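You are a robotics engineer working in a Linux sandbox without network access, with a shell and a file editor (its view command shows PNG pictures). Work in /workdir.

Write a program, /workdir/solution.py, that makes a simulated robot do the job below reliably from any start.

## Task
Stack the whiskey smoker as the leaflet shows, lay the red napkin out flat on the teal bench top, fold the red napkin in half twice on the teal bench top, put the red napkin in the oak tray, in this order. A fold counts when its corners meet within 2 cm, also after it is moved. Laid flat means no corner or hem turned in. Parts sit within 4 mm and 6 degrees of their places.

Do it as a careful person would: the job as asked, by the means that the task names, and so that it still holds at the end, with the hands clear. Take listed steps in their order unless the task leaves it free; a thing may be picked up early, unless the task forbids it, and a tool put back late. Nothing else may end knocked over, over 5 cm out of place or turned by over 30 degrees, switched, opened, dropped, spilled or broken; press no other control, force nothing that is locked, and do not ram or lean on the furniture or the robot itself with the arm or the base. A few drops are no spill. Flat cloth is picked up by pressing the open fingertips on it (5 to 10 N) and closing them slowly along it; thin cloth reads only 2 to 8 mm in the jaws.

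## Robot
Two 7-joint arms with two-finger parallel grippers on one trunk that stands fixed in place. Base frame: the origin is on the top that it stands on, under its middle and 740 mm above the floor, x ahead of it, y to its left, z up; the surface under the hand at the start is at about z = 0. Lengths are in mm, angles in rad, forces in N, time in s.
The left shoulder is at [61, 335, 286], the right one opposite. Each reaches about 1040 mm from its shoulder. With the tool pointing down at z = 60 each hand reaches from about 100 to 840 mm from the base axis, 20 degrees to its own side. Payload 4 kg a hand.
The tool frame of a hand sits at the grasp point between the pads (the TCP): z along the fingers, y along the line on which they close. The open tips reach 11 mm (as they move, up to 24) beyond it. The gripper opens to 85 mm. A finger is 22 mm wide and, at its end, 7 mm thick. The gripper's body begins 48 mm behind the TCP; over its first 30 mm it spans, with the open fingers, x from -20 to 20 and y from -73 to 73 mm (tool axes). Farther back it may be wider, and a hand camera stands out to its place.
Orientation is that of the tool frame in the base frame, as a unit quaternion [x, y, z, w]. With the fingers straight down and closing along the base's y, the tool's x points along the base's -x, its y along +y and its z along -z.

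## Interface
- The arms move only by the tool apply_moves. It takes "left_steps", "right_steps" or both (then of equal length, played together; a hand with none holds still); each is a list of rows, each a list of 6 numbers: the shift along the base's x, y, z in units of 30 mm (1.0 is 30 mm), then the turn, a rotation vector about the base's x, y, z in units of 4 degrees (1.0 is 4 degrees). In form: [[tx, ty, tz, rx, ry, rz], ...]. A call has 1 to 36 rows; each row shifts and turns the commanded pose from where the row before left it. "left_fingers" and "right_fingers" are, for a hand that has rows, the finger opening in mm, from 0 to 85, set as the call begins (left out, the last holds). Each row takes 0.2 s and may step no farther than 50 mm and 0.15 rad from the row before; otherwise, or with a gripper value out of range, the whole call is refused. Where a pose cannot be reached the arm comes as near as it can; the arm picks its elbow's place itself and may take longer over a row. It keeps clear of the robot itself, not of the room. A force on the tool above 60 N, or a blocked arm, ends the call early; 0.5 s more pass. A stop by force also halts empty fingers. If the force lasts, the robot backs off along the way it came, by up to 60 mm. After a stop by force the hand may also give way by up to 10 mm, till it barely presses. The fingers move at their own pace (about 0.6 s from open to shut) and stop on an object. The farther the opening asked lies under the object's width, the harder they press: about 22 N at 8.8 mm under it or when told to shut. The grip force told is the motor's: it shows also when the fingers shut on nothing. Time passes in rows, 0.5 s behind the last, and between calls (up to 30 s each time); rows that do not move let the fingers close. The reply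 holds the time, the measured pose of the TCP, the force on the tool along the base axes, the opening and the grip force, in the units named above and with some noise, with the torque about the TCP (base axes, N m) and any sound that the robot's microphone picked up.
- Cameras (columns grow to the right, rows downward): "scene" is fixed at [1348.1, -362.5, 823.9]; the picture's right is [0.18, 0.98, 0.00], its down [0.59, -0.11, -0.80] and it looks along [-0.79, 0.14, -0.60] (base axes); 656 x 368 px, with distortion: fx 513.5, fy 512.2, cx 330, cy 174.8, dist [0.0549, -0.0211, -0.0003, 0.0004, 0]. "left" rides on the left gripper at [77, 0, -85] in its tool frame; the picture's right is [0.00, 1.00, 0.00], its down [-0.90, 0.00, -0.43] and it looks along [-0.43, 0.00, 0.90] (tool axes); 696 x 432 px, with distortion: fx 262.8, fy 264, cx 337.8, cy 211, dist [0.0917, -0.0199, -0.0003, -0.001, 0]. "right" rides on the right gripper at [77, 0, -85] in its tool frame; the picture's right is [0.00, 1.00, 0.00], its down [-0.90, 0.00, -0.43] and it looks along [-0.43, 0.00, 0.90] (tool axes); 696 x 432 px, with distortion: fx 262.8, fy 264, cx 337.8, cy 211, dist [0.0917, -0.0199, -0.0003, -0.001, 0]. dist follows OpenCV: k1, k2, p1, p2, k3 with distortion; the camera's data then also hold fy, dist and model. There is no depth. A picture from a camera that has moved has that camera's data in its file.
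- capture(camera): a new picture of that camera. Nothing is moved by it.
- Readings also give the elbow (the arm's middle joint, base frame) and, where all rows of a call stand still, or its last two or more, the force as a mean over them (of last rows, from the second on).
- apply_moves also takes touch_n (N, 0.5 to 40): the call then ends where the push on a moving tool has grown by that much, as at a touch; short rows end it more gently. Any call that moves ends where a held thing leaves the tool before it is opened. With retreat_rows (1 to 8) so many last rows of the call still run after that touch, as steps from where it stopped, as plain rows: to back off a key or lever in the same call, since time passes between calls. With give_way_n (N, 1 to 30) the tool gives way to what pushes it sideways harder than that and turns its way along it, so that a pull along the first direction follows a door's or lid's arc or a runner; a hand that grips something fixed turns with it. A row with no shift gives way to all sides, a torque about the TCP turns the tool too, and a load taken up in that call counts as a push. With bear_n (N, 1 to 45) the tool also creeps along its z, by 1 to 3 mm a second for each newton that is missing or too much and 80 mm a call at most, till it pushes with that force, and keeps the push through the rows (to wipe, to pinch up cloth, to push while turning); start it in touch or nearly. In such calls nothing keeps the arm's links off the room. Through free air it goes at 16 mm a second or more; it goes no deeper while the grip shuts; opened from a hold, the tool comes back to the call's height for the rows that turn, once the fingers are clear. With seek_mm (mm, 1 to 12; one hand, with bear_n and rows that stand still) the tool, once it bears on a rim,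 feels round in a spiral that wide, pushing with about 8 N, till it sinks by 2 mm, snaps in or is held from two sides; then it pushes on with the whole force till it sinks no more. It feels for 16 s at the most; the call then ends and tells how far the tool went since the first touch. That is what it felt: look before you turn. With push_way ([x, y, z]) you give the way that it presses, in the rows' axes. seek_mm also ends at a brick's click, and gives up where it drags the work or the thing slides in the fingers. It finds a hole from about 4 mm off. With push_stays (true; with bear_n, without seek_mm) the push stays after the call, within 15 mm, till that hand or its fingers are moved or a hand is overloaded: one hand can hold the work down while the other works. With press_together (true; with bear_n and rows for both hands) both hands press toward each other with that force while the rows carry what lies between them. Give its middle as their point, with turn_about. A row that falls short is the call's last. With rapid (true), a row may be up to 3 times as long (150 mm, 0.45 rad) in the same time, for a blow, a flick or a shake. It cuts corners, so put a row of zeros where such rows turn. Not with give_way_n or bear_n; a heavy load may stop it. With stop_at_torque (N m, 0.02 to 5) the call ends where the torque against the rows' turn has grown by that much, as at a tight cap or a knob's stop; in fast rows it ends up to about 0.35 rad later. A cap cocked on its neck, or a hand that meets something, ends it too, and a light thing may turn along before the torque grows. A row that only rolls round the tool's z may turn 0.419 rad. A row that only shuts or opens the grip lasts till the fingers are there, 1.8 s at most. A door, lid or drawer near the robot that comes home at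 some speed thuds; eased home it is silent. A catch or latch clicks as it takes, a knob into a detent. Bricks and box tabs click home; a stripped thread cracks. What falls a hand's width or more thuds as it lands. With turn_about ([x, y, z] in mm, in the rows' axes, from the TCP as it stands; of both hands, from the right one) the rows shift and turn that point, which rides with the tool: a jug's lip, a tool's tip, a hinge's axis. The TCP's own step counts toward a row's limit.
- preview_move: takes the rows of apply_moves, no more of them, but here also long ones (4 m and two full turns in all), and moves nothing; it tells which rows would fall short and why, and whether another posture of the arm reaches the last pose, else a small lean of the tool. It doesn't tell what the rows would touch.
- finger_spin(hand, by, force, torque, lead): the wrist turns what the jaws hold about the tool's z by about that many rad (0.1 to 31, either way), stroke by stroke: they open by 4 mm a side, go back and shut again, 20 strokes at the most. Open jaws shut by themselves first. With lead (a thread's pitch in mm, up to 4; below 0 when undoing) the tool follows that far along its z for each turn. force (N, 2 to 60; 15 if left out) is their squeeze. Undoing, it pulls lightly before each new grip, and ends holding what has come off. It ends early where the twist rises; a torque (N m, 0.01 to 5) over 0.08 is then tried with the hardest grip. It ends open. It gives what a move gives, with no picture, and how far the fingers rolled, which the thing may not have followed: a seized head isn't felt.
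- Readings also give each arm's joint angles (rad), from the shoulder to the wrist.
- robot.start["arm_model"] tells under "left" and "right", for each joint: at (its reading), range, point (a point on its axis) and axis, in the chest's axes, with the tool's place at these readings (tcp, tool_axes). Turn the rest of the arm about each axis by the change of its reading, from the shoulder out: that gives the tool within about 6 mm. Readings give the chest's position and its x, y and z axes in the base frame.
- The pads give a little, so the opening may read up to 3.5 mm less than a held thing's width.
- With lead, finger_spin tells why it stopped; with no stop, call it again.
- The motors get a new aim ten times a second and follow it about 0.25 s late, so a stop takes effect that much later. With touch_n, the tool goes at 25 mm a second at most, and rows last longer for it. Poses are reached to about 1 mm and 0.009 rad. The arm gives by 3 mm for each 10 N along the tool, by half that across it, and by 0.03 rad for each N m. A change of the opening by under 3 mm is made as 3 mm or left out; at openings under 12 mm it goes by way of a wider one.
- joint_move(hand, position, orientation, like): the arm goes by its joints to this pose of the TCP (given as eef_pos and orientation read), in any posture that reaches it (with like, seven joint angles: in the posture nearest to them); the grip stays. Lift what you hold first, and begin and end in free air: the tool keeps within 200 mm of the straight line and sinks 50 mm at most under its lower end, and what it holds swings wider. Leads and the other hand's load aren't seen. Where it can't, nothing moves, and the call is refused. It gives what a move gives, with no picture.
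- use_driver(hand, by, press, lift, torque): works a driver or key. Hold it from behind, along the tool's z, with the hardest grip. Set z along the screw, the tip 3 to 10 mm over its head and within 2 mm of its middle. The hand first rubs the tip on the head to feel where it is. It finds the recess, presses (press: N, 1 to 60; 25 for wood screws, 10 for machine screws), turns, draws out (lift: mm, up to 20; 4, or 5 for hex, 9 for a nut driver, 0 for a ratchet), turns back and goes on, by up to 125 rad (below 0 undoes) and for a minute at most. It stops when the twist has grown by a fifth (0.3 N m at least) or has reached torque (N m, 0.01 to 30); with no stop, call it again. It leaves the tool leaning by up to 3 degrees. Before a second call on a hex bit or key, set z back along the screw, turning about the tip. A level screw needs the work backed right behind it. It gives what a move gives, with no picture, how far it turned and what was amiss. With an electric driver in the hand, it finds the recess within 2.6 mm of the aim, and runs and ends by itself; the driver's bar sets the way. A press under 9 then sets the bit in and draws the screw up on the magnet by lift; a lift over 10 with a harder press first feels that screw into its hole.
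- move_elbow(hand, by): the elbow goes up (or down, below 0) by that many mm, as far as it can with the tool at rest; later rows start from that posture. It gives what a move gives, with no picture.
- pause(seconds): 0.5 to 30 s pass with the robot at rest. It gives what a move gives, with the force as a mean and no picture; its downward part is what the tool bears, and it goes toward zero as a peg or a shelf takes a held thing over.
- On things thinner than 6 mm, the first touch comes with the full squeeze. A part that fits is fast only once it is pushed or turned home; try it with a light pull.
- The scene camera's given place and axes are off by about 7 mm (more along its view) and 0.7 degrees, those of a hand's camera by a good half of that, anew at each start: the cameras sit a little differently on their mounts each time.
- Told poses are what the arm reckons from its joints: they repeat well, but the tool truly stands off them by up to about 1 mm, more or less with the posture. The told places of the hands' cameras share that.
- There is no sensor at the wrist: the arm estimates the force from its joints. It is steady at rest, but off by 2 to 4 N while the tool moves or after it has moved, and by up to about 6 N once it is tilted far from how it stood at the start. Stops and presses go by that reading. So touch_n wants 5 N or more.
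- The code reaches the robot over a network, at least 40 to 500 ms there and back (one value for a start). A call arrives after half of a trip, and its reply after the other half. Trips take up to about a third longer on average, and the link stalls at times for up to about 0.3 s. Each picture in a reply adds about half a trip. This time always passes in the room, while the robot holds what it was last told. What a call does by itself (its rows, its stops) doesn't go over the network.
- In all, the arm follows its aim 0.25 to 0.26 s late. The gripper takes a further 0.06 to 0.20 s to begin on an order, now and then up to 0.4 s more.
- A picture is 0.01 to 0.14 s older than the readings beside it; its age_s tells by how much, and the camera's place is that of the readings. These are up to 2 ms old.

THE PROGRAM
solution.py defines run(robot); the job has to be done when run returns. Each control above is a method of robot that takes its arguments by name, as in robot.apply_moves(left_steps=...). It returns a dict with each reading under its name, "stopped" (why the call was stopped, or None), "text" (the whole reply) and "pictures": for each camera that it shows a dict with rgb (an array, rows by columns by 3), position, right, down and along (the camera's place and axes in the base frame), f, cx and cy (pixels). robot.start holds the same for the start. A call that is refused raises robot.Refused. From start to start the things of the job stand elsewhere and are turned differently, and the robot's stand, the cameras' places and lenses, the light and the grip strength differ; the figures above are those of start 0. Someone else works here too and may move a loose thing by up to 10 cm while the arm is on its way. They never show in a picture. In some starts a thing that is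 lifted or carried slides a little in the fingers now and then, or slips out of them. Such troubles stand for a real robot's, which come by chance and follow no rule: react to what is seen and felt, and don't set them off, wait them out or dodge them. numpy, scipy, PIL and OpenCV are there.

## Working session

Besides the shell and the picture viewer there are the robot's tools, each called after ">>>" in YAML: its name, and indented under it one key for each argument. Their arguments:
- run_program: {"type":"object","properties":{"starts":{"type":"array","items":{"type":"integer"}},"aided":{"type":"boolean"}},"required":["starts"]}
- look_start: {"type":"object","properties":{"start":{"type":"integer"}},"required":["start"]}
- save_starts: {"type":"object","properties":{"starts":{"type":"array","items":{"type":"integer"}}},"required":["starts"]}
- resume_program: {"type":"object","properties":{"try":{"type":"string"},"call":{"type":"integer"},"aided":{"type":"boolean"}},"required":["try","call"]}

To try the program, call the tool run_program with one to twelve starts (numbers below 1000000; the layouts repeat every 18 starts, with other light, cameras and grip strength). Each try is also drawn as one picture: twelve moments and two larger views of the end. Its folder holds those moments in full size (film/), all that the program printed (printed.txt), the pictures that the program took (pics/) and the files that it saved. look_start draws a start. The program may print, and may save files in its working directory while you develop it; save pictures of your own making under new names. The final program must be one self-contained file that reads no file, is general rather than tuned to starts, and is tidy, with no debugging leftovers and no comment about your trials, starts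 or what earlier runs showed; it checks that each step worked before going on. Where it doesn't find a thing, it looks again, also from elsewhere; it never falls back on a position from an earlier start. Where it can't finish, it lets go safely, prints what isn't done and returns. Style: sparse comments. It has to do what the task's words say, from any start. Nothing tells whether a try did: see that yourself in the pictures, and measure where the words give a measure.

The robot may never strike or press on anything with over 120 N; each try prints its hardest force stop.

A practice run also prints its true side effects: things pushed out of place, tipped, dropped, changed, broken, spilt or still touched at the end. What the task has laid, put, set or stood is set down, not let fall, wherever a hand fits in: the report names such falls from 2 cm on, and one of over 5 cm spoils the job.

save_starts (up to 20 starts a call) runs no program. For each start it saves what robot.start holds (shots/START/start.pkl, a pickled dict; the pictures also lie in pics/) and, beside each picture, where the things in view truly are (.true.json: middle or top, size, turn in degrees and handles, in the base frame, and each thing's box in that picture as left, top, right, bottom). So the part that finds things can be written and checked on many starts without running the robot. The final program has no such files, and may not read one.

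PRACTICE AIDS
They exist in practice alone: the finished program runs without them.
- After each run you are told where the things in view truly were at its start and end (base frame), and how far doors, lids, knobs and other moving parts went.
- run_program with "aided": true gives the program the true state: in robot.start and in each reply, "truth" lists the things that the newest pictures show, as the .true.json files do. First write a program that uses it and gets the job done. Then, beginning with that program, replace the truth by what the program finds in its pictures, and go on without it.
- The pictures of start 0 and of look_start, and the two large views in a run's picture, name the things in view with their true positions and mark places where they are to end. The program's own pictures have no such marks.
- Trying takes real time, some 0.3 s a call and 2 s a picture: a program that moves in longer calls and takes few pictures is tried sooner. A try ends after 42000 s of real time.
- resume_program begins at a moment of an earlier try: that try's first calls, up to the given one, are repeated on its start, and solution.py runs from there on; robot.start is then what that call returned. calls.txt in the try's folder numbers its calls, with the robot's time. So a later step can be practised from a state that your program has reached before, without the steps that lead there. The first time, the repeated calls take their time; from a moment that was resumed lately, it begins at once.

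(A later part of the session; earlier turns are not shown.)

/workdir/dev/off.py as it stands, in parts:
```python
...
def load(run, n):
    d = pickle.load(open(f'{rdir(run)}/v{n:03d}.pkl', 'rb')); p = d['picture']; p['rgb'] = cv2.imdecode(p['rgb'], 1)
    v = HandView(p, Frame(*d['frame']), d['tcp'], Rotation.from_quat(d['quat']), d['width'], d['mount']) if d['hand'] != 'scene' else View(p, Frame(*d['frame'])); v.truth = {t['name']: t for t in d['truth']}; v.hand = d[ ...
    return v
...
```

```bash
cd /workdir; cat src/e_cloth.py; sed -n 1,140p src/d_stack.py
```

```text
# inward halves the corner; flaw is about 1 for a square, sharp corner between straight hems.
Corner = namedtuple('Corner', 'index place inward flaw')


class Cloth:
    """The napkin's outline as one picture shows it."""

    def __init__(self, view, bench, centre=(0, 0), span=300, z=1.0):
        self.view, self.grid = view, Grid(np.subtract(centre, span), np.add(centre, span), span / 300)
        grid = self.grid
        self.rgb, seen = view.colours(grid.uv, z)
        green = tints(self.rgb, seen)[0]
        seen[[0, -1]] = seen[:, [0, -1]] = False
        core = largest(grid.grow(grid.grow(seen & (green < -0.38), 3), -5))
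        tinted = seen & (green < np.where(bench.is_top(grid.uv, 5), -0.22, -0.37))
        self.mask = ndimage.binary_fill_holes(largest(tinted & grid.grow(core, 14)))
        self.area = self.mask.sum() * grid.step ** 2
        self.corners, self.whole = [], False
        if self.area < 600:
            return
        self.middle = grid.uv[self.mask].mean(0)
        points = ndimage.gaussian_filter1d(grid.place(outline(self.mask)[::-1]), 1.5, axis=0, mode='wrap')
        run = np.r_[0, np.cumsum(norm(np.diff(points, axis=0)))]
        self.points = np.stack([np.interp(np.arange(0, run[-1]), run, c) for c in points.T], -1)
        self.hidden = grid.read(grid.grow(~seen, 4), self.points) > 0
        self.whole = not self.hidden.any()
        self.hemmed = self.find_hems(green)
        before, after = self.points - np.roll(self.points, 16, 0), np.roll(self.points, -16, 0) - self.points
        turn = np.degrees(np.arctan2(cross(before, after), (before * after).sum(1)))
        peaks = (turn > 30) & (turn == ndimage.maximum_filter1d(turn, 31, mode='wrap'))
        self.corners = [self.corner(i) for i in np.nonzero(peaks)[0] if not self.part(self.hidden, i - 15, i + 15).any()]

    @staticmethod
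    def part(values, first, last):
        return np.take(values, np.arange(first, last), 0, mode='wrap')

    def find_hems(self, green):
        """Which points of the outline lie on a hem, not on a fold: the first stripe runs one check inside a hem."""
        along = unit(np.roll(self.points, -8, 0) - np.roll(self.points, 8, 0))
        depths = np.arange(14, 49)
        across = self.grid.read(green, self.points[:, None] + depths[:, None] * (along @ [[0, 1], [-1, 0]])[:, None])
        across = ndimage.uniform_filter1d(across, 15, axis=0, mode='wrap')
        return (np.abs(depths[across.argmax(1)] - CHECK) < 4.5) & (across.max(1) > np.median(across, 1) + 0.04)

    def hems(self, index, near, far):
        """Fits a line to the outline on either side: where they meet, their directions, and how rough they are."""
        tip, lines, rough = self.points[index], [], 0
        for first, last in ((-far, -near), (near, far)):
            points = self.part(self.points, index + first, index + last)
            middle = points.mean(0)
            along = np.linalg.svd(points - middle)[2][0]
            lines.append((middle, along * np.sign(along @ (middle - tip))))
            rough += np.std(cross(points - middle, along))
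        (a, p), (b, q) = lines
        return (a + p * cross(b - a, q) / cross(p, q) if abs(p @ q) < 0.94 else tip), p, q, rough

    def corner(self, index):
        tip = self.points[index]
        meet, p, q, rough = self.hems(index, 8, 55)
        angle = np.degrees(np.arccos(np.clip(p @ q, -1, 1)))
        flaw = rough / 1.5 + abs(angle - 90) / 10 + max(norm(meet - tip) - 2, 0) / 3
        if flaw < 2.5:
            return Corner(index, meet + unit(p + q) * max(norm(meet - tip) - 2, 0), unit(p + q), flaw)
        return Corner(index, tip, unit(self.part(self.points, index - 30, index + 31).mean(0) - tip), flaw)

    def bow(self, a, b):
        """How far the outline from corner a to corner b strays from a straight line."""
        points = self.part(self.points, a.index, a.index + (b.index - a.index) % len(self.points))
        trim = min(20, len(points) // 3)
        return np.abs(cross(points[trim:len(points) - trim] - a.place, unit(b.place - a.place))).max()

    def rectangle(self, long, short, slack):
        """If the outline is a rectangle of that size, its corners, each with the mm that its tip lacks as flaw."""
        if not self.whole:
            return None
        corners = []
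        for index in np.sort(cdist(cv2.boxPoints(cv2.minAreaRect(np.float32(self.points))), self.points).argmin(1)):
            meet, p, q, _ = self.hems(index, 22, 85)
            corners.append(Corner(index, meet, unit(p + q), norm(self.points - meet).min()))
        sides = list(zip(corners, corners[1:] + corners[:1]))
        lengths = np.sort([norm(a.place - b.place) for a, b in sides])
        if np.abs(lengths - [short, short, long, long]).max() < slack and max(self.bow(a, b) for a, b in sides) < slack:
            return corners
        return None

    def doubt(self, corner):
        """From 0 for what is surely one of the napkin's own corners to 8."""
        sides = [self.part(self.hemmed, corner.index + first, corner.index + first + 60) for first in (-72, 12)]
        return 0.6 * min(corner.flaw, 5) + 5 * (1 - np.mean(sides))

    def pair_doubt(self, a, b):
        """Low where the outline from corner a to corner b is one whole hem."""
        length, run = norm(a.place - b.place), (b.index - a.index) % len(self.points)
        whole = self.part(self.hemmed, a.index, a.index + run).mean() * (run < 1.15 * SIDE) * (length > SIDE - 35)
        return self.doubt(a) + self.doubt(b) - 4 * whole + max(SIDE - 15 - length, 0) / 50


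def is_red(green, yellow):
    return (green < -0.3) & (yellow < 0.06 - 0.15 * green - 0.05)


def find_front_edge(views, frame):
    """The bench's long edge beyond the work, as a frame whose v = 0 lies on it."""
    grid = Grid((-1000, -200), (700, 1100), 3.0)
    teal, other = np.zeros((2,) + grid.shape, bool)
    for view in views:
        rgb, seen = view.colours(grid.uv, 0)
        mask = is_teal(*tints(rgb, seen))
        teal |= seen & mask
        other |= seen & ~mask
    top = largest(grid.grow(grid.grow(teal, -9), 9))
    points = outline(top)
    corners = grid.place(cv2.approxPolyDP(cv2.convexHull(points), 4, True)[:, 0])
    points = grid.place(points[grid.grow(other & ~teal, 6)[points[:, 1], points[:, 0]]])
    middle, best = grid.uv[top].mean(0), np.zeros((0, 2))
    for a, b in zip(corners, np.roll(corners, 1, 0)):
        normal = unit(np.array([b[1] - a[1], a[0] - b[0]]))
        on_edge = points[np.abs((points - a) @ normal) < 12]
        if ((a - middle) @ normal) * (middle @ normal) > 0 and len(on_edge) > len(best):
            best = on_edge
    if len(best) < 100:
        return None
    line = cv2.fitLine(np.float32(best), cv2.DIST_HUBER, 0, 0.01, 0.01).ravel()
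    normal = np.array([line[1], -line[0]]) * np.sign((line[2:] - middle) @ [line[1], -line[0]])
    return Frame(frame.to_base(at_height(line[2:] + 3 * normal, 0))[:2], frame.yaw + heading_of(normal))


def find_tray(view, grid):
    """Corners of the tray's rim."""
    rgb, seen = view.colours(grid.uv, TRAY_RIM)
    green, yellow = tints(rgb, seen)
    wood = seen & ~is_teal(green, yellow) & ~is_red(green, yellow) & (yellow > 0.0)
    labels, count = ndimage.label(ndimage.binary_fill_holes(grid.grow(grid.grow(wood, -4), 4)))
    for i in 1 + np.nonzero(np.bincount(labels.ravel())[1:] * grid.step ** 2 > 0.6 * TRAY_SIDE ** 2)[0]:
        box = cv2.minAreaRect(np.float32(grid.uv[grid.grow(grid.grow(labels == i, -30), 30)]))
        if np.all(np.abs(np.array(box[1]) - TRAY_SIDE) < 20):
            return np.float64(cv2.boxPoints((box[0], (TRAY_SIDE, TRAY_SIDE), box[2])))
    return None


def hand_shape(opening):
    """Points on the outside of the gripper and its camera, in tool axes."""
    tip, half = tip_reach(opening), opening / 2
    points = [(x * a, y * b, z) for a in (-1, 0, 1) for b in (-1, 1) for x, y, z in (
        (11, half + 8, tip), (12, half + 15, tip - 36), (20, max(half + 31, 55), -30), (20, max(half + 31, 62), -70))]
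    points += [(*d * 47, z) for d in way(np.arange(0, 360, 30)) for z in (-78, -140, -220)]
    points += [(x, y, z) for x in (60, 82, 105) for y in (-30, 0, 30) for z in (-66, -110)]
    return np.array(points, float)


class Bench:
    """What stands where."""

    def __init__(self, arms):
        self.arms = arms
        self.places, self.stacked = {}, [COASTER]
        self.front = self.tray = self.back = None

    def hand_points(self, pose, opening):
        frame = self.arms.frame
        return pose[:3] + frame.rotation(pose).apply(hand_shape(opening)) @ frame.axes.T

    def room(self, pose, opening, skip=()):
        """The least gap between a hand at this pose and the parts and the leaflet."""
        points = self.hand_points(pose, opening)
        gap = np.min(points[:, 1] - np.interp(points[:, 0], *self.back) + 0.36 * points[:, 2])
        for part in PARTS:
            if part not in skip:
                stacked = part in self.stacked
                beside = norm(points[:, :2] - self.places[COASTER if stacked else part]) - part.radius
                gap = min(gap, np.maximum(beside, points[:, 2] - part.height - part.seat * stacked).min())
        return gap

    def is_tray(self, uv, margin=0):
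        return np.all((uv > self.tray.min(0) - margin) & (uv < self.tray.max(0) + margin), -1)

    def is_top(self, uv, margin=0):
        """Whether these places are on the bench top, clear of the tray and the front edge."""
        return ~self.is_tray(uv, margin) & (uv[..., 1] < self.front - margin)

    def find_back(self, view):
        """For each u, how far forward the leaflet and other tall things stand."""
        grid = Grid((-600, -500), (170, -60), 2.0)
        rgb, seen = view.colours(grid.uv, 0)
        green, yellow = tints(rgb, seen)
        taken = seen & ~is_teal(green, yellow) & ~grid.grow(largest(seen & is_red(green, yellow)), 14)
        for part, place in self.places.items():
            for z in (0, part.height / 2, part.height):
                taken &= norm(grid.uv - view.hit(view.project(at_height(place, z)), 0)) > part.radius + 10
        taken = grid.grow(largest(grid.grow(taken, -8)), 12) & taken
        reach = np.where(taken, grid.uv[..., 1], -500).max(0)
        self.back = grid.uv[0, :, 0], ndimage.maximum_filter1d(reach, 11)

    def survey(self):
        arms = self.arms
        arms.glide({hand: [arms.raised(hand, 380)] for hand in HANDS}, fingers=dict(left=85, right=85))
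        arms.take_posture('left', Pose(80, 300, 400, 45))
        arms.take_posture('right', Pose(-290, 590, 400, 45))
        grid = Grid((-750, 150), (250, 950), 2.0)
        views, best = [], {}
        for pose in (Pose(-290, 590, 400, 45), Pose(-300, 520, 380, 45, 12), Pose(-400, 600, 380, 45, 5),
                     Pose(-200, 620, 360, 45), Pose(-300, 450, 380, 45, 12)):
            arms.move(right=pose)
            views.append(arms.look('right'))
            for part in PARTS:
                place, score = spot_part(views[-1], part, grid)
                share = fit_part(views[-1], part, place, reach=10, scales=(0.96, 1, 1.04))[1]
                if score > 0.55 and share > 0.3 and score > best.get(part, 0):
                    self.places[part], best[part] = place, score
            if len(self.places) == len(PARTS) and len(views) > 1:
                break
        else:
            raise Failed('not found: ' + ', '.join(part.name for part in PARTS if part not in self.places))
        self.calibrate(views[0])
        views[1].remount(arms.mount['right'])
        self.settle_frame(views[0])
        views[1].frame = arms.frame
        self.find_back(views[1])

    def calibrate(self, overview):
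        arms = self.arms
        views = [overview]
        for attempt in range(3):
            at = self.places[COASTER]
            for heading, z in ((70, 230), (70, 130), (170, 130), (260, 130)):
                arms.move(right=Pose(*at, z + 15 * attempt, arms.outward('right', at) + heading))
                views.append(arms.look('right'))
            mount, places, error = fit_mount(views, self.places)
            if error < 0.45:
                break
            arms.travel(300, right=Pose(*at, 380, arms.outward('right', at) + 180))
            views = [arms.look('right')]
            for part in PARTS:
                self.places[part] = spot_part(views[0], part, Grid(self.places[part] - 200, self.places[part] + 200, 2.0))[0]
        else:
```

```bash
cd /workdir; cat dev/build.sh; echo ----; cat dev/hooks.py; echo ----; cat dev/x17.py; echo ----; cat dev/kin.py; ls dev
```

```text
#!/bin/bash
# build.sh xN [setup run] : dev build
cd /workdir; cat src/[a-z]_*.py dev/xlib.py dev/$1.py dev/hooks.py > solution.py
if [ -n "$2" ]; then python3 - $2 >> solution.py <<'P'
import sys, pickle, numpy as np
d = pickle.load(open(f'/workdir/runs/{sys.argv[1]}/setup.pkl', 'rb'))
def plain(x):
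    if isinstance(x, dict): return {k: plain(v) for k, v in x.items()}
    if isinstance(x, (tuple, list)): return [plain(v) for v in x]
    return np.asarray(x).tolist()
print('SETUP =', plain(d))
P
fi
python3 -m py_compile solution.py && echo built
----


import pickle, time, traceback, sys, os
_log = open('log.txt', 'w', buffering=1)
def log(*a):
    print(*[np.round(x, 1).tolist() if isinstance(x, (np.ndarray, tuple)) else round(float(x), 2) if isinstance(x, (float, np.floating)) else x for x in a], file=_log)
_A = []
_count = [0]
class Counting:
    def __init__(s, r): s._r = r; s.start = r.start; s.Refused = r.Refused; s.truth = r.start.get('truth', [])
    def __getattr__(s, n):
        f = getattr(s._r, n)
        def g(**k):
            _count[0] += 1
            out = f(**k)
            if out.get('pictures'): s.truth = out.get('truth', [])
            if n != 'capture':
                a = _A[0] if _A else None
                if a is not None and n != 'preview_move':
                    keep = a.state; a.state = out
                    hs = [h for h in HANDS if h + '_steps' in k or k.get('hand') == h]
                    log(' #%d t%.0f' % (_count[0], out['time']), ' '.join('%s(%.1f %.1f %.1f h%.0f p%.0f r%.0f) w%.1f g%.0f Fz%.0f' % (h[0], *a.pose(h), out[h + '_width'], out[h + '_gripper_force'], out[h + '_ft_force'][2]) for h in hs), {x: k[x] for x in k if x in ('touch_n', 'bear_n', 'seek_mm')} or '', (out['stopped'] or '')[8:70])
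                    if n == 'move_elbow' or 'blocked' in (out['stopped'] or ''): log('   J', [np.round(out[h + '_joint angles'], 1).tolist() for h in (hs if n == 'move_elbow' else HANDS)], 'was', np.round(keep[hs[0] + '_joint angles'], 1).tolist())
                    if 'seek_mm' in k: log(out['text'][:400])
                    a.state = keep
            return out
        return g
_init = Arms.__init__
def _i(s, r): _init(s, r); _A.append(s)
Arms.__init__ = _i
_look = Arms.look
_n = [0]
def _l(s, hand):
    v = _look(s, hand); _n[0] += 1; v.index = _n[0]
    d = dict(v.picture); d['rgb'] = cv2.imencode('.png', d['rgb'])[1]
    pickle.dump(dict(picture=d, tcp=v.tcp, quat=v.rotation.as_quat(), width=s.width(hand), frame=(s.frame.origin[:2], s.frame.yaw), mount=s.mount[hand], truth=s.robot.truth, hand=hand), open('v%03d.pkl' % _n[0], 'wb'))
    log('  look', hand, 'v%03d' % _n[0], sys._getframe(1).f_code.co_name)
    return v
Arms.look = _l
def nap():
    a = _A[0]
    for t in a.robot.truth:
        if t['name'] == 'red napkin':
            c = a.frame.from_base(t['own_corners'])
            log('  NAP', np.round(c).astype(int).tolist(), 'open', t.get('lies_open'), 'top', t.get('top_z'))
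            return c
_ci = Cloth.__init__
def _c(s, view, *a, **k):
    _ci(s, view, *a, **k)
    log('  cloth v%03d area %.2f whole %d' % (getattr(view, 'index', 0), s.area / SIDE ** 2, s.whole), ' '.join('(%.0f %.0f f%.1f)' % (*c.place, c.flaw) for c in s.corners)); nap()
Cloth.__init__ = _c
def trace(cls, *names):
    for name in names:
        def make(f, name):
            def g(s, *a, **k):
                log('>', name, *[x.name if isinstance(x, Part) else x for x in a if not isinstance(x, (View, list, dict, Cloth, Corner, tuple))])
                r = f(s, *a, **k)
                if r is not None: log('<', name, r if isinstance(r, (np.ndarray, bool, str, float, int)) else '')
                return r
            return g
        setattr(cls, name, make(getattr(cls, name), name))
trace(Stacker, 'add', 'pick', 'search', 'search_stack', 'measure_top', 'set_down', 'make_room')
trace(Napkin, 'overview', 'pinch', 'release')
trace(Spreader, 'trail', 'take', 'spread', 'recover', 'lay_down', 'lay_flat', 'smooth')
trace(Folder, "first_fold", "bring_to_edge", "grip_hems", "drop_hems", "second_fold", "stow", "stow_pinched", "in_tray")
_fm = fit_mount
def fit_mount(*a, **k):
    r = _fm(*a, **k); log('mount', r[0], 'err', r[2]); return r
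_run = run
def run(robot):
    try:
        _run(Counting(robot))
    except Exception:
        log(traceback.format_exc()); print(traceback.format_exc()[-150:])
def save_setup(arms, bench):
    pickle.dump(dict(mount=arms.mount, frame=(arms.frame.origin[:2], arms.frame.yaw), places={p.name: v for p, v in bench.places.items()}, front=bench.front, tray=bench.tray, back=bench.back, stacked=len(bench.stacked)), open('setup.pkl', 'wb'))
def restore(robot):
    arms = Arms.__new__(Arms); _A.append(arms); S = SETUP
    arms.robot, arms.state, arms.frame = robot, robot.start, Frame(*S['frame'])
    arms.mount = {h: np.array(m) for h, m in S['mount'].items()}
    arms.shoulders = {'left': np.array([61, 335, 286.]), 'right': np.array([61, -335, 286.])}
    bench = Bench(arms); bench.places = {p: np.array(S['places'][p.name]) for p in PARTS}
    bench.front, bench.tray, bench.back = S['front'], np.array(S['tray']), np.array(S['back'])
    bench.stacked = list(PARTS[:S.get('stacked', 1)])
    save_setup(arms, bench)
    return arms, bench
def truth_corners(arms, hand='right'):
    v = arms.look(hand)
    for t in arms.robot.truth:
        if t['name'] == 'red napkin': return arms.frame.from_base(t['own_corners']), t
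----
LIMIT, AGAIN = 640, 440
_rect = Cloth.rectangle
def _r(s, *a):
    k = _rect(s, *a); log('box', a, k and [(np.round(c.place).tolist(), round(c.flaw)) for c in k]); return k
Cloth.rectangle = _r

def snap(arms, tag):
    p = arms.robot.capture(camera='scene')['pictures']['scene']; _n[0] += 1
    cv2.imwrite('scene%03d.png' % _n[0], p['rgb'][..., ::-1])
    for t in arms.robot.truth:
        if t['name'] == 'red napkin':
            c = arms.frame.from_base(t['own_corners']); log('RES', tag, np.round(c).astype(int).tolist(), 'top', t['top_z'], 'max %.0f' % cdist(c, c).max(), 's', _n[0])

def after(cls, name, when=lambda: True):
    f = getattr(cls, name)
    def g(s, *a, **k):
        r = f(s, *a, **k)
        caller = sys._getframe(1).f_code.co_name
        if name != 'move' or caller in ('second_fold', 'stow', 'stow_pinched'): snap(getattr(s, 'arms', s), caller if name == 'move' else name)
        return r
    setattr(cls, name, g)
for n in ('grip_hems', 'drop_hems', 'second_fold'): after(Folder, n)
after(Arms, 'move')

def vary(f, i):
    f.SHIFT = (14, 20, 27)[i % 3]
    f.SLANT = (dict(heading=100, roll=70), dict(heading=100, roll=55))[i // 3 % 4 == 3]
    f.TRAIL = (220, 180)[i // 3 % 4 == 1]
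    f.PUSH = i % 2 == 0
    log('VARIANT', i, f.SHIFT, f.SLANT['roll'], f.TRAIL, int(f.PUSH))

def run(robot):
    np.random.seed(0)
    arms = Arms(robot); bench = Bench(arms); bench.survey()
    i = VARIANT(robot)
    Stacker(arms, bench).run(); save_setup(arms, bench); log('STACKED call', _count[0])
    s, f = Spreader(arms, bench), Folder(arms, bench)
    _ov = s.overview
    def ov():
        if arms.state['time'] > LIMIT - 90: raise Failed('dev time limit')
        return _ov()
    s.overview = ov
    again = False
    try:
        while True:
            try:
                k = s.lay_flat(again); again = True; log('FLAT call', _count[0])
                vary(f, i); i += 4
                ok = f.run(k); log('RUN', bool(ok)); print(int(bool(ok)), end=' ')
                if arms.state['time'] > AGAIN and ok: return
                f.lay_down()
            except Blocked as e:
                log('BLOCKED', str(e)); s.recover()
    except Failed as e:
        print(e); log('FAILED', str(e))
----
from off import *
st=pickle.load(open(sorted(glob.glob('/workdir/shots/*/start.pkl'))[0],'rb'))
CH=np.array(st['chest position'])
def fk(hand,q):
    m=st['arm_model'][hand]; R=Rotation.identity(); t=np.zeros(3); P=[];A=[]
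    for p,a,at,x in zip(np.array(m['point']),np.array(m['axis']),m['at'],q):
        P.append(R.apply(p)+t+CH); A.append(R.apply(a)); r=Rotation.from_rotvec(a*(x-at)); t=t+R.apply(p-r.apply(p)); R=R*r
    return R.apply(m['tcp'])+t+CH, R*Rotation.from_matrix(np.array(m['tool_axes']).T), np.array(P), np.array(A)
class Fake:
    Refused=Exception
    def __init__(s,q):
        s.q={h:np.array(x,float) for h,x in q.items()}; s.start=dict(st); s.start.update(s.read()); s.w={h:85 for h in HANDS}; s.verbose=True
    def read(s):
        d={'stopped':None}
        for h,q in s.q.items():
            p,R,P,A=fk(h,q); d.update({h+'_eef_pos':p,h+'_orientation':R.as_quat(),h+'_joint angles':q.copy(),h+'_width':2.0,h+'_elbow':P[3]})
        return d
    def apply_moves(s,**k):
        for h in HANDS:
            if h+'_steps' not in k: continue
            q=s.q[h]; p,R,_,_=fk(h,q); worst=0; Q=[]
            for row in np.array(k[h+'_steps']):
                assert norm(row[:3])*30<=50 and norm(row[3:])*4<=8.6
                p=p+row[:3]*30; R=Rotation.from_rotvec(row[3:]*4,degrees=True)*R
                for _ in range(12):
                    pp,RR,P,A=fk(h,q); J=np.r_[np.cross(A,pp-P).T/300,A.T]; e=np.r_[(p-pp)/300,(R*RR.inv()).as_rotvec()]
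                    q=q+J.T@np.linalg.solve(J@J.T+1e-4*np.eye(6),e)
                worst=max(worst,norm(e)); Q.append(q)
            s.q[h]=q; Q=np.array(Q)
            if s.verbose and np.abs(np.array(k[h+'_steps'])).sum(): print(h[0],len(Q),np.round(F.from_base(p)),'q',np.round(q,1),'q7 %.1f..%.1f q6max %.1f q4 %.1f..%.1f err %.3f'%(Q[:,6].min(),Q[:,6].max(),np.abs(Q[:,5]).max(),Q[:,3].min(),Q[:,3].max(),worst),'elbow',np.round(F.from_base(P[3])))
        return s.read()
S=pickle.load(open('/workdir/runs/043_start25/setup.pkl','rb')); F=Frame(*S['frame'])
def world():
    a=Arms(Fake({'left':[0.6,-0.1,0,2.0,0,1.3,0.2],'right':[-0.2,0.2,0,1.4,0.1,1.5,0.1]})); a.frame=F
    b=Bench(a); b.places={p:np.array(S['places'][p.name]) for p in PARTS}; b.front,b.tray,b.back=S['front'],S['tray'],np.array(S['back']); b.stacked=list(PARTS)
    return a,b
L.sh
M019.pkl
S.py
build.sh
e1.py
e10.py
e11.py
e12.py
e13.py
e14.py
e2.py
e3.py
e4.py
e5.py
e6.py
e7.py
e8.py
e9.py
hooks.py
kin.py
lib0.py
m.py
mont.py
off.py
raw.py
room.py
sc.py
show.py
sq.py
src_037
src_040
src_042
src_043
src_old1
t1.py
t10.py
t11.py
t12.py
t13.py
t14.py
t15.py
t16.py
t17.py
t18.py
t19.py
t2.py
t20.py
t21.py
t22.py
t23.py
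t24.py
t25.py
t3.py
t4.py
t5.py
t6.py
t7.py
t8.py
t9.py
v.py
x1.py
x10.py
x11.py
x12.py
x13.py
x14.py
x15.py
x16.py
x17.py
x2.py
x3.py
x4.py
x5.py
x6.py
x7.py
x8.py
x9.py
xlib.py
```

```bash
cd /workdir; cat dev/xlib.py; cat dev/sq.py; cat dev/sc.py; cat dev/S.py; cat dev/L.sh; ls runs | tail -15; python3 - <<'P'
import pickle,glob,numpy as np
st=pickle.load(open(sorted(glob.glob('/workdir/shots/*/start.pkl'))[0],'rb'))
for h in ('left','right'):
    m=st['arm_model'][h]
    print(h, np.round(m['range'],2).tolist())
P
```

```text
def tips(arms, tag, hand='right'):
    v = arms.look(hand)
    for t in arms.robot.truth:
        if t['name'] == 'red napkin':
            c = arms.frame.from_base(t['own_corners']); log('RES', tag, np.round(c).astype(int).tolist(), 'top', t['top_z'], 'v', v.index); return c
def VARIANT(robot): return int(np.argmin(norm(np.array([[540.6, 54.3, 281.9], [458.6, 35.5, 257.2], [543.3, 8.2, 316.5], [542.3, -33.0, 322.0], [543.3, -7.1, 283.6], [459.1, 22.6, 245.7], [375.1, -5.1, 343.2], [542.1, 33.5, 314.0], [543.6, -6.2, 318.6], [538.4, 72.8, 309.6], [536.9, 85.5, 297.4], [538.6, 73.5, 331.0], [540.3, 52.3, 312.1], [457.8, 39.8, 248.7], [542.2, -40.6, 293.7], [539.9, 62.4, 287.0], [375.6, -17.0, 341.4], [458.9, 31.0, 255.9]]) - robot.start['left_eef_pos'])))
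"""sq.py run which(1|2) : first inspect view after each fold, ortho with true corners"""
from off import *
import re
ims=[];names=[]; which=int(sys.argv[2]); cols=int(sys.argv[3]) if len(sys.argv)>3 else 5
for d in sorted(glob.glob('/workdir/runs/%s*'%sys.argv[1])):
    run=d.split('/')[-1]; mode=0; var=''
    for line in open(d+'/log.txt'):
        if line.startswith('VARIANT'): var=' '.join(line.split()[2:])
        if line.startswith('< first_fold'): mode=1
        if line.startswith('< second_fold'): mode=2
        m=re.match(r'\s*look (\w+) v(\d+) inspect',line)
        if m and mode==which:
            mode=0; v=load(run,int(m[2])); k=v.frame.from_base(v.truth['red napkin']['own_corners']); c=v.frame.from_base(v.truth['red napkin']['centre'])[:2]
            g=Grid(c-110,c+110,0.55) if which==2 else Grid(c-(190,100),c+(190,110),0.7)
            im=bgr(v.colours(g.uv,4)[0])
            for i,p in enumerate(k): cv2.circle(im,tuple(np.int32((p[:2]-g.low)/g.step).tolist()),4,[(255,0,0),(0,255,0),(0,255,255),(255,255,255)][i],2)
            ims.append(im); names.append('%s %s %s'%(run[-2:],m[2].lstrip('0'),var))
montage(ims,cols,ims[0].shape[1],ims[0].shape[0],names); print(len(ims))
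"""sc.py cols size x0 y0 x1 y1 run:n,n ... : crops of the scene snapshots"""
from off import *
cols,size=int(sys.argv[1]),int(sys.argv[2]); x0,y0,x1,y1=map(int,sys.argv[3:7]); ims=[];names=[]
for spec in sys.argv[7:]:
    run,ns=spec.split(':')
    for n in ns.split(','):
        ims.append(cv2.imread(rdir(run)+'/scene%03d.png'%int(n))[y0:y1,x0:x1]); names.append(run[-2:]+' '+n)
montage(ims,cols,size,size*(y1-y0)//(x1-x0),names)
"""S.py run : compact story of the napkin phase"""
import sys, re, glob, numpy as np
for d in sorted(sum((glob.glob(f'/workdir/runs/{a}*') for a in sys.argv[1:]), [])):
    out = []; t = 0; lines = open(d + '/log.txt').read().split('\n'); mode = ''
    for i, l in enumerate(lines):
        m = re.match(r' #(\d+) t(\d+)', l)
        if m:
            t = int(m[2])
            if 'blocked' in l or 'limit' in l or 'left the' in l: out.append('!%s#%s' % ('blk' if 'blocked' in l else 'F' if 'limit' in l else 'slip', m[1]))
        if l.startswith('STACKED'): out.append('S%d' % t)
        if l.startswith('VARIANT'): out.append('[%s]' % ' '.join(re.findall(r'\d+', l)[1:]))
        if l.startswith(('RUN', 'FAILED', 'Traceback')): out.append(l[:30].replace('RUN ', '=') + '@%d' % t)
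        m = re.match(r'\s+look \w+ v0*(\d+) (overview|look_at_tray|inspect)', l)
        if m and i + 2 < len(lines) and 'NAP' in lines[i + 2]:
            k = np.array(eval(re.search(r'\[\[.*\]\]', lines[i + 2])[0])); o = float(re.search(r'open (\S+)', lines[i + 2])[1])
            D = np.linalg.norm(k[:, None] - k, axis=-1)
            s = 'v%s:%d' % (m[1], o * 100)
            if mode == 'f1': s += '(%d,%d)' % tuple(np.sort(np.sort(D, 1)[:, 1])[[0, -1]])
            if mode in ('f2', 'st'): s += '(%d)' % D.max()
            if m[2] != 'overview' and lines[i + 3].endswith('None'): s += 'x'
            out.append(s)
        m = re.match(r'> (trail|smooth|first_fold|second_fold|stow|recover|lay_flat)', l)
        if m:
            w = m[1]
            if w == 'first_fold': w = 'F1'; mode = 'f1'
            if w == 'second_fold': w = 'F2'; mode = 'f2'
            if w == 'stow': mode = 'st'
            if w == 'lay_flat': mode = ''; w = '|'
            out.append(w)
        m = re.match(r'< (first_fold|second_fold|stow|take) (\w+)', l)
        if m and m[2] != 'True': out.append('x' + m[1][:4])
    print(d.split('/')[-1].replace('_start', 's'), ' '.join(out), 'end', t)
#!/bin/bash
# compact log: L.sh run [from] [to]
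awk '!(/NAP/ && $0==last){print} /NAP/{last=$0}' $(ls -d /workdir/runs/$1 2>/dev/null || ls -d /workdir/runs/$1_* | head -1)/log.txt | grep -v "^< \|truth_corners" | sed 's/ w\([0-9]\)\./ w\1:/g; s/\.[0-9]\([ )]\)/\1/g; s/ r-\?[01])/)/g; s/ p-\?[01]\([ )]\)/\1/g; s/, / /g; s/  look \(.\)[a-z]* v0*\([0-9]*\).*/ \1\2/; s/{.bear_n.: 8}/B/' | awk '/^ [lrs][0-9]+$/{printf "%s", $0; next}{print}' | sed -n "${2:-1},${3:-999}p" | cut -c1-200
042_start33
042_start34
042_start35
043_start24
043_start25
043_start26
043_start27
043_start28
043_start29
043_start30
043_start31
043_start32
043_start33
043_start34
043_start35
left [[-3.05, 3.05], [-2.2, 2.2], [-3.05, 3.05], [0.03, 2.53], [-3.05, 3.05], [-2.04, 2.04], [-3.05, 3.05]]
right [[-3.05, 3.05], [-2.2, 2.2], [-3.05, 3.05], [0.03, 2.53], [-3.05, 3.05], [-2.04, 2.04], [-3.05, 3.05]]
```

```bash
cd /workdir; ls runs/043_start25 | head -80; cd dev; python3 sq.py 043 1 | tail -30
```

```text
calls.txt
film
film.png
log.txt
pics
printed.txt
scene031.png
scene032.png
scene033.png
scene034.png
scene035.png
scene039.png
scene040.png
scene056.png
scene057.png
scene058.png
scene059.png
scene060.png
scene064.png
scene065.png
setup.pkl
solution.py
v001.pkl
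v002.pkl
v003.pkl
v004.pkl
v005.pkl
v006.pkl
v007.pkl
v008.pkl
v009.pkl
v010.pkl
v011.pkl
v012.pkl
v013.pkl
v014.pkl
v015.pkl
v016.pkl
v017.pkl
v018.pkl
v019.pkl
v020.pkl
v021.pkl
v022.pkl
v023.pkl
v024.pkl
v025.pkl
v026.pkl
v027.pkl
v028.pkl
v029.pkl
v030.pkl
v036.pkl
v037.pkl
v038.pkl
v041.pkl
v042.pkl
v043.pkl
v044.pkl
v045.pkl
v046.pkl
v047.pkl
v048.pkl
v049.pkl
v050.pkl
v051.pkl
v052.pkl
v053.pkl
v054.pkl
v055.pkl
v061.pkl
v062.pkl
v063.pkl
v066.pkl
v067.pkl
v068.pkl
v069.pkl
v070.pkl
v071.pkl
v072.pkl
20
```

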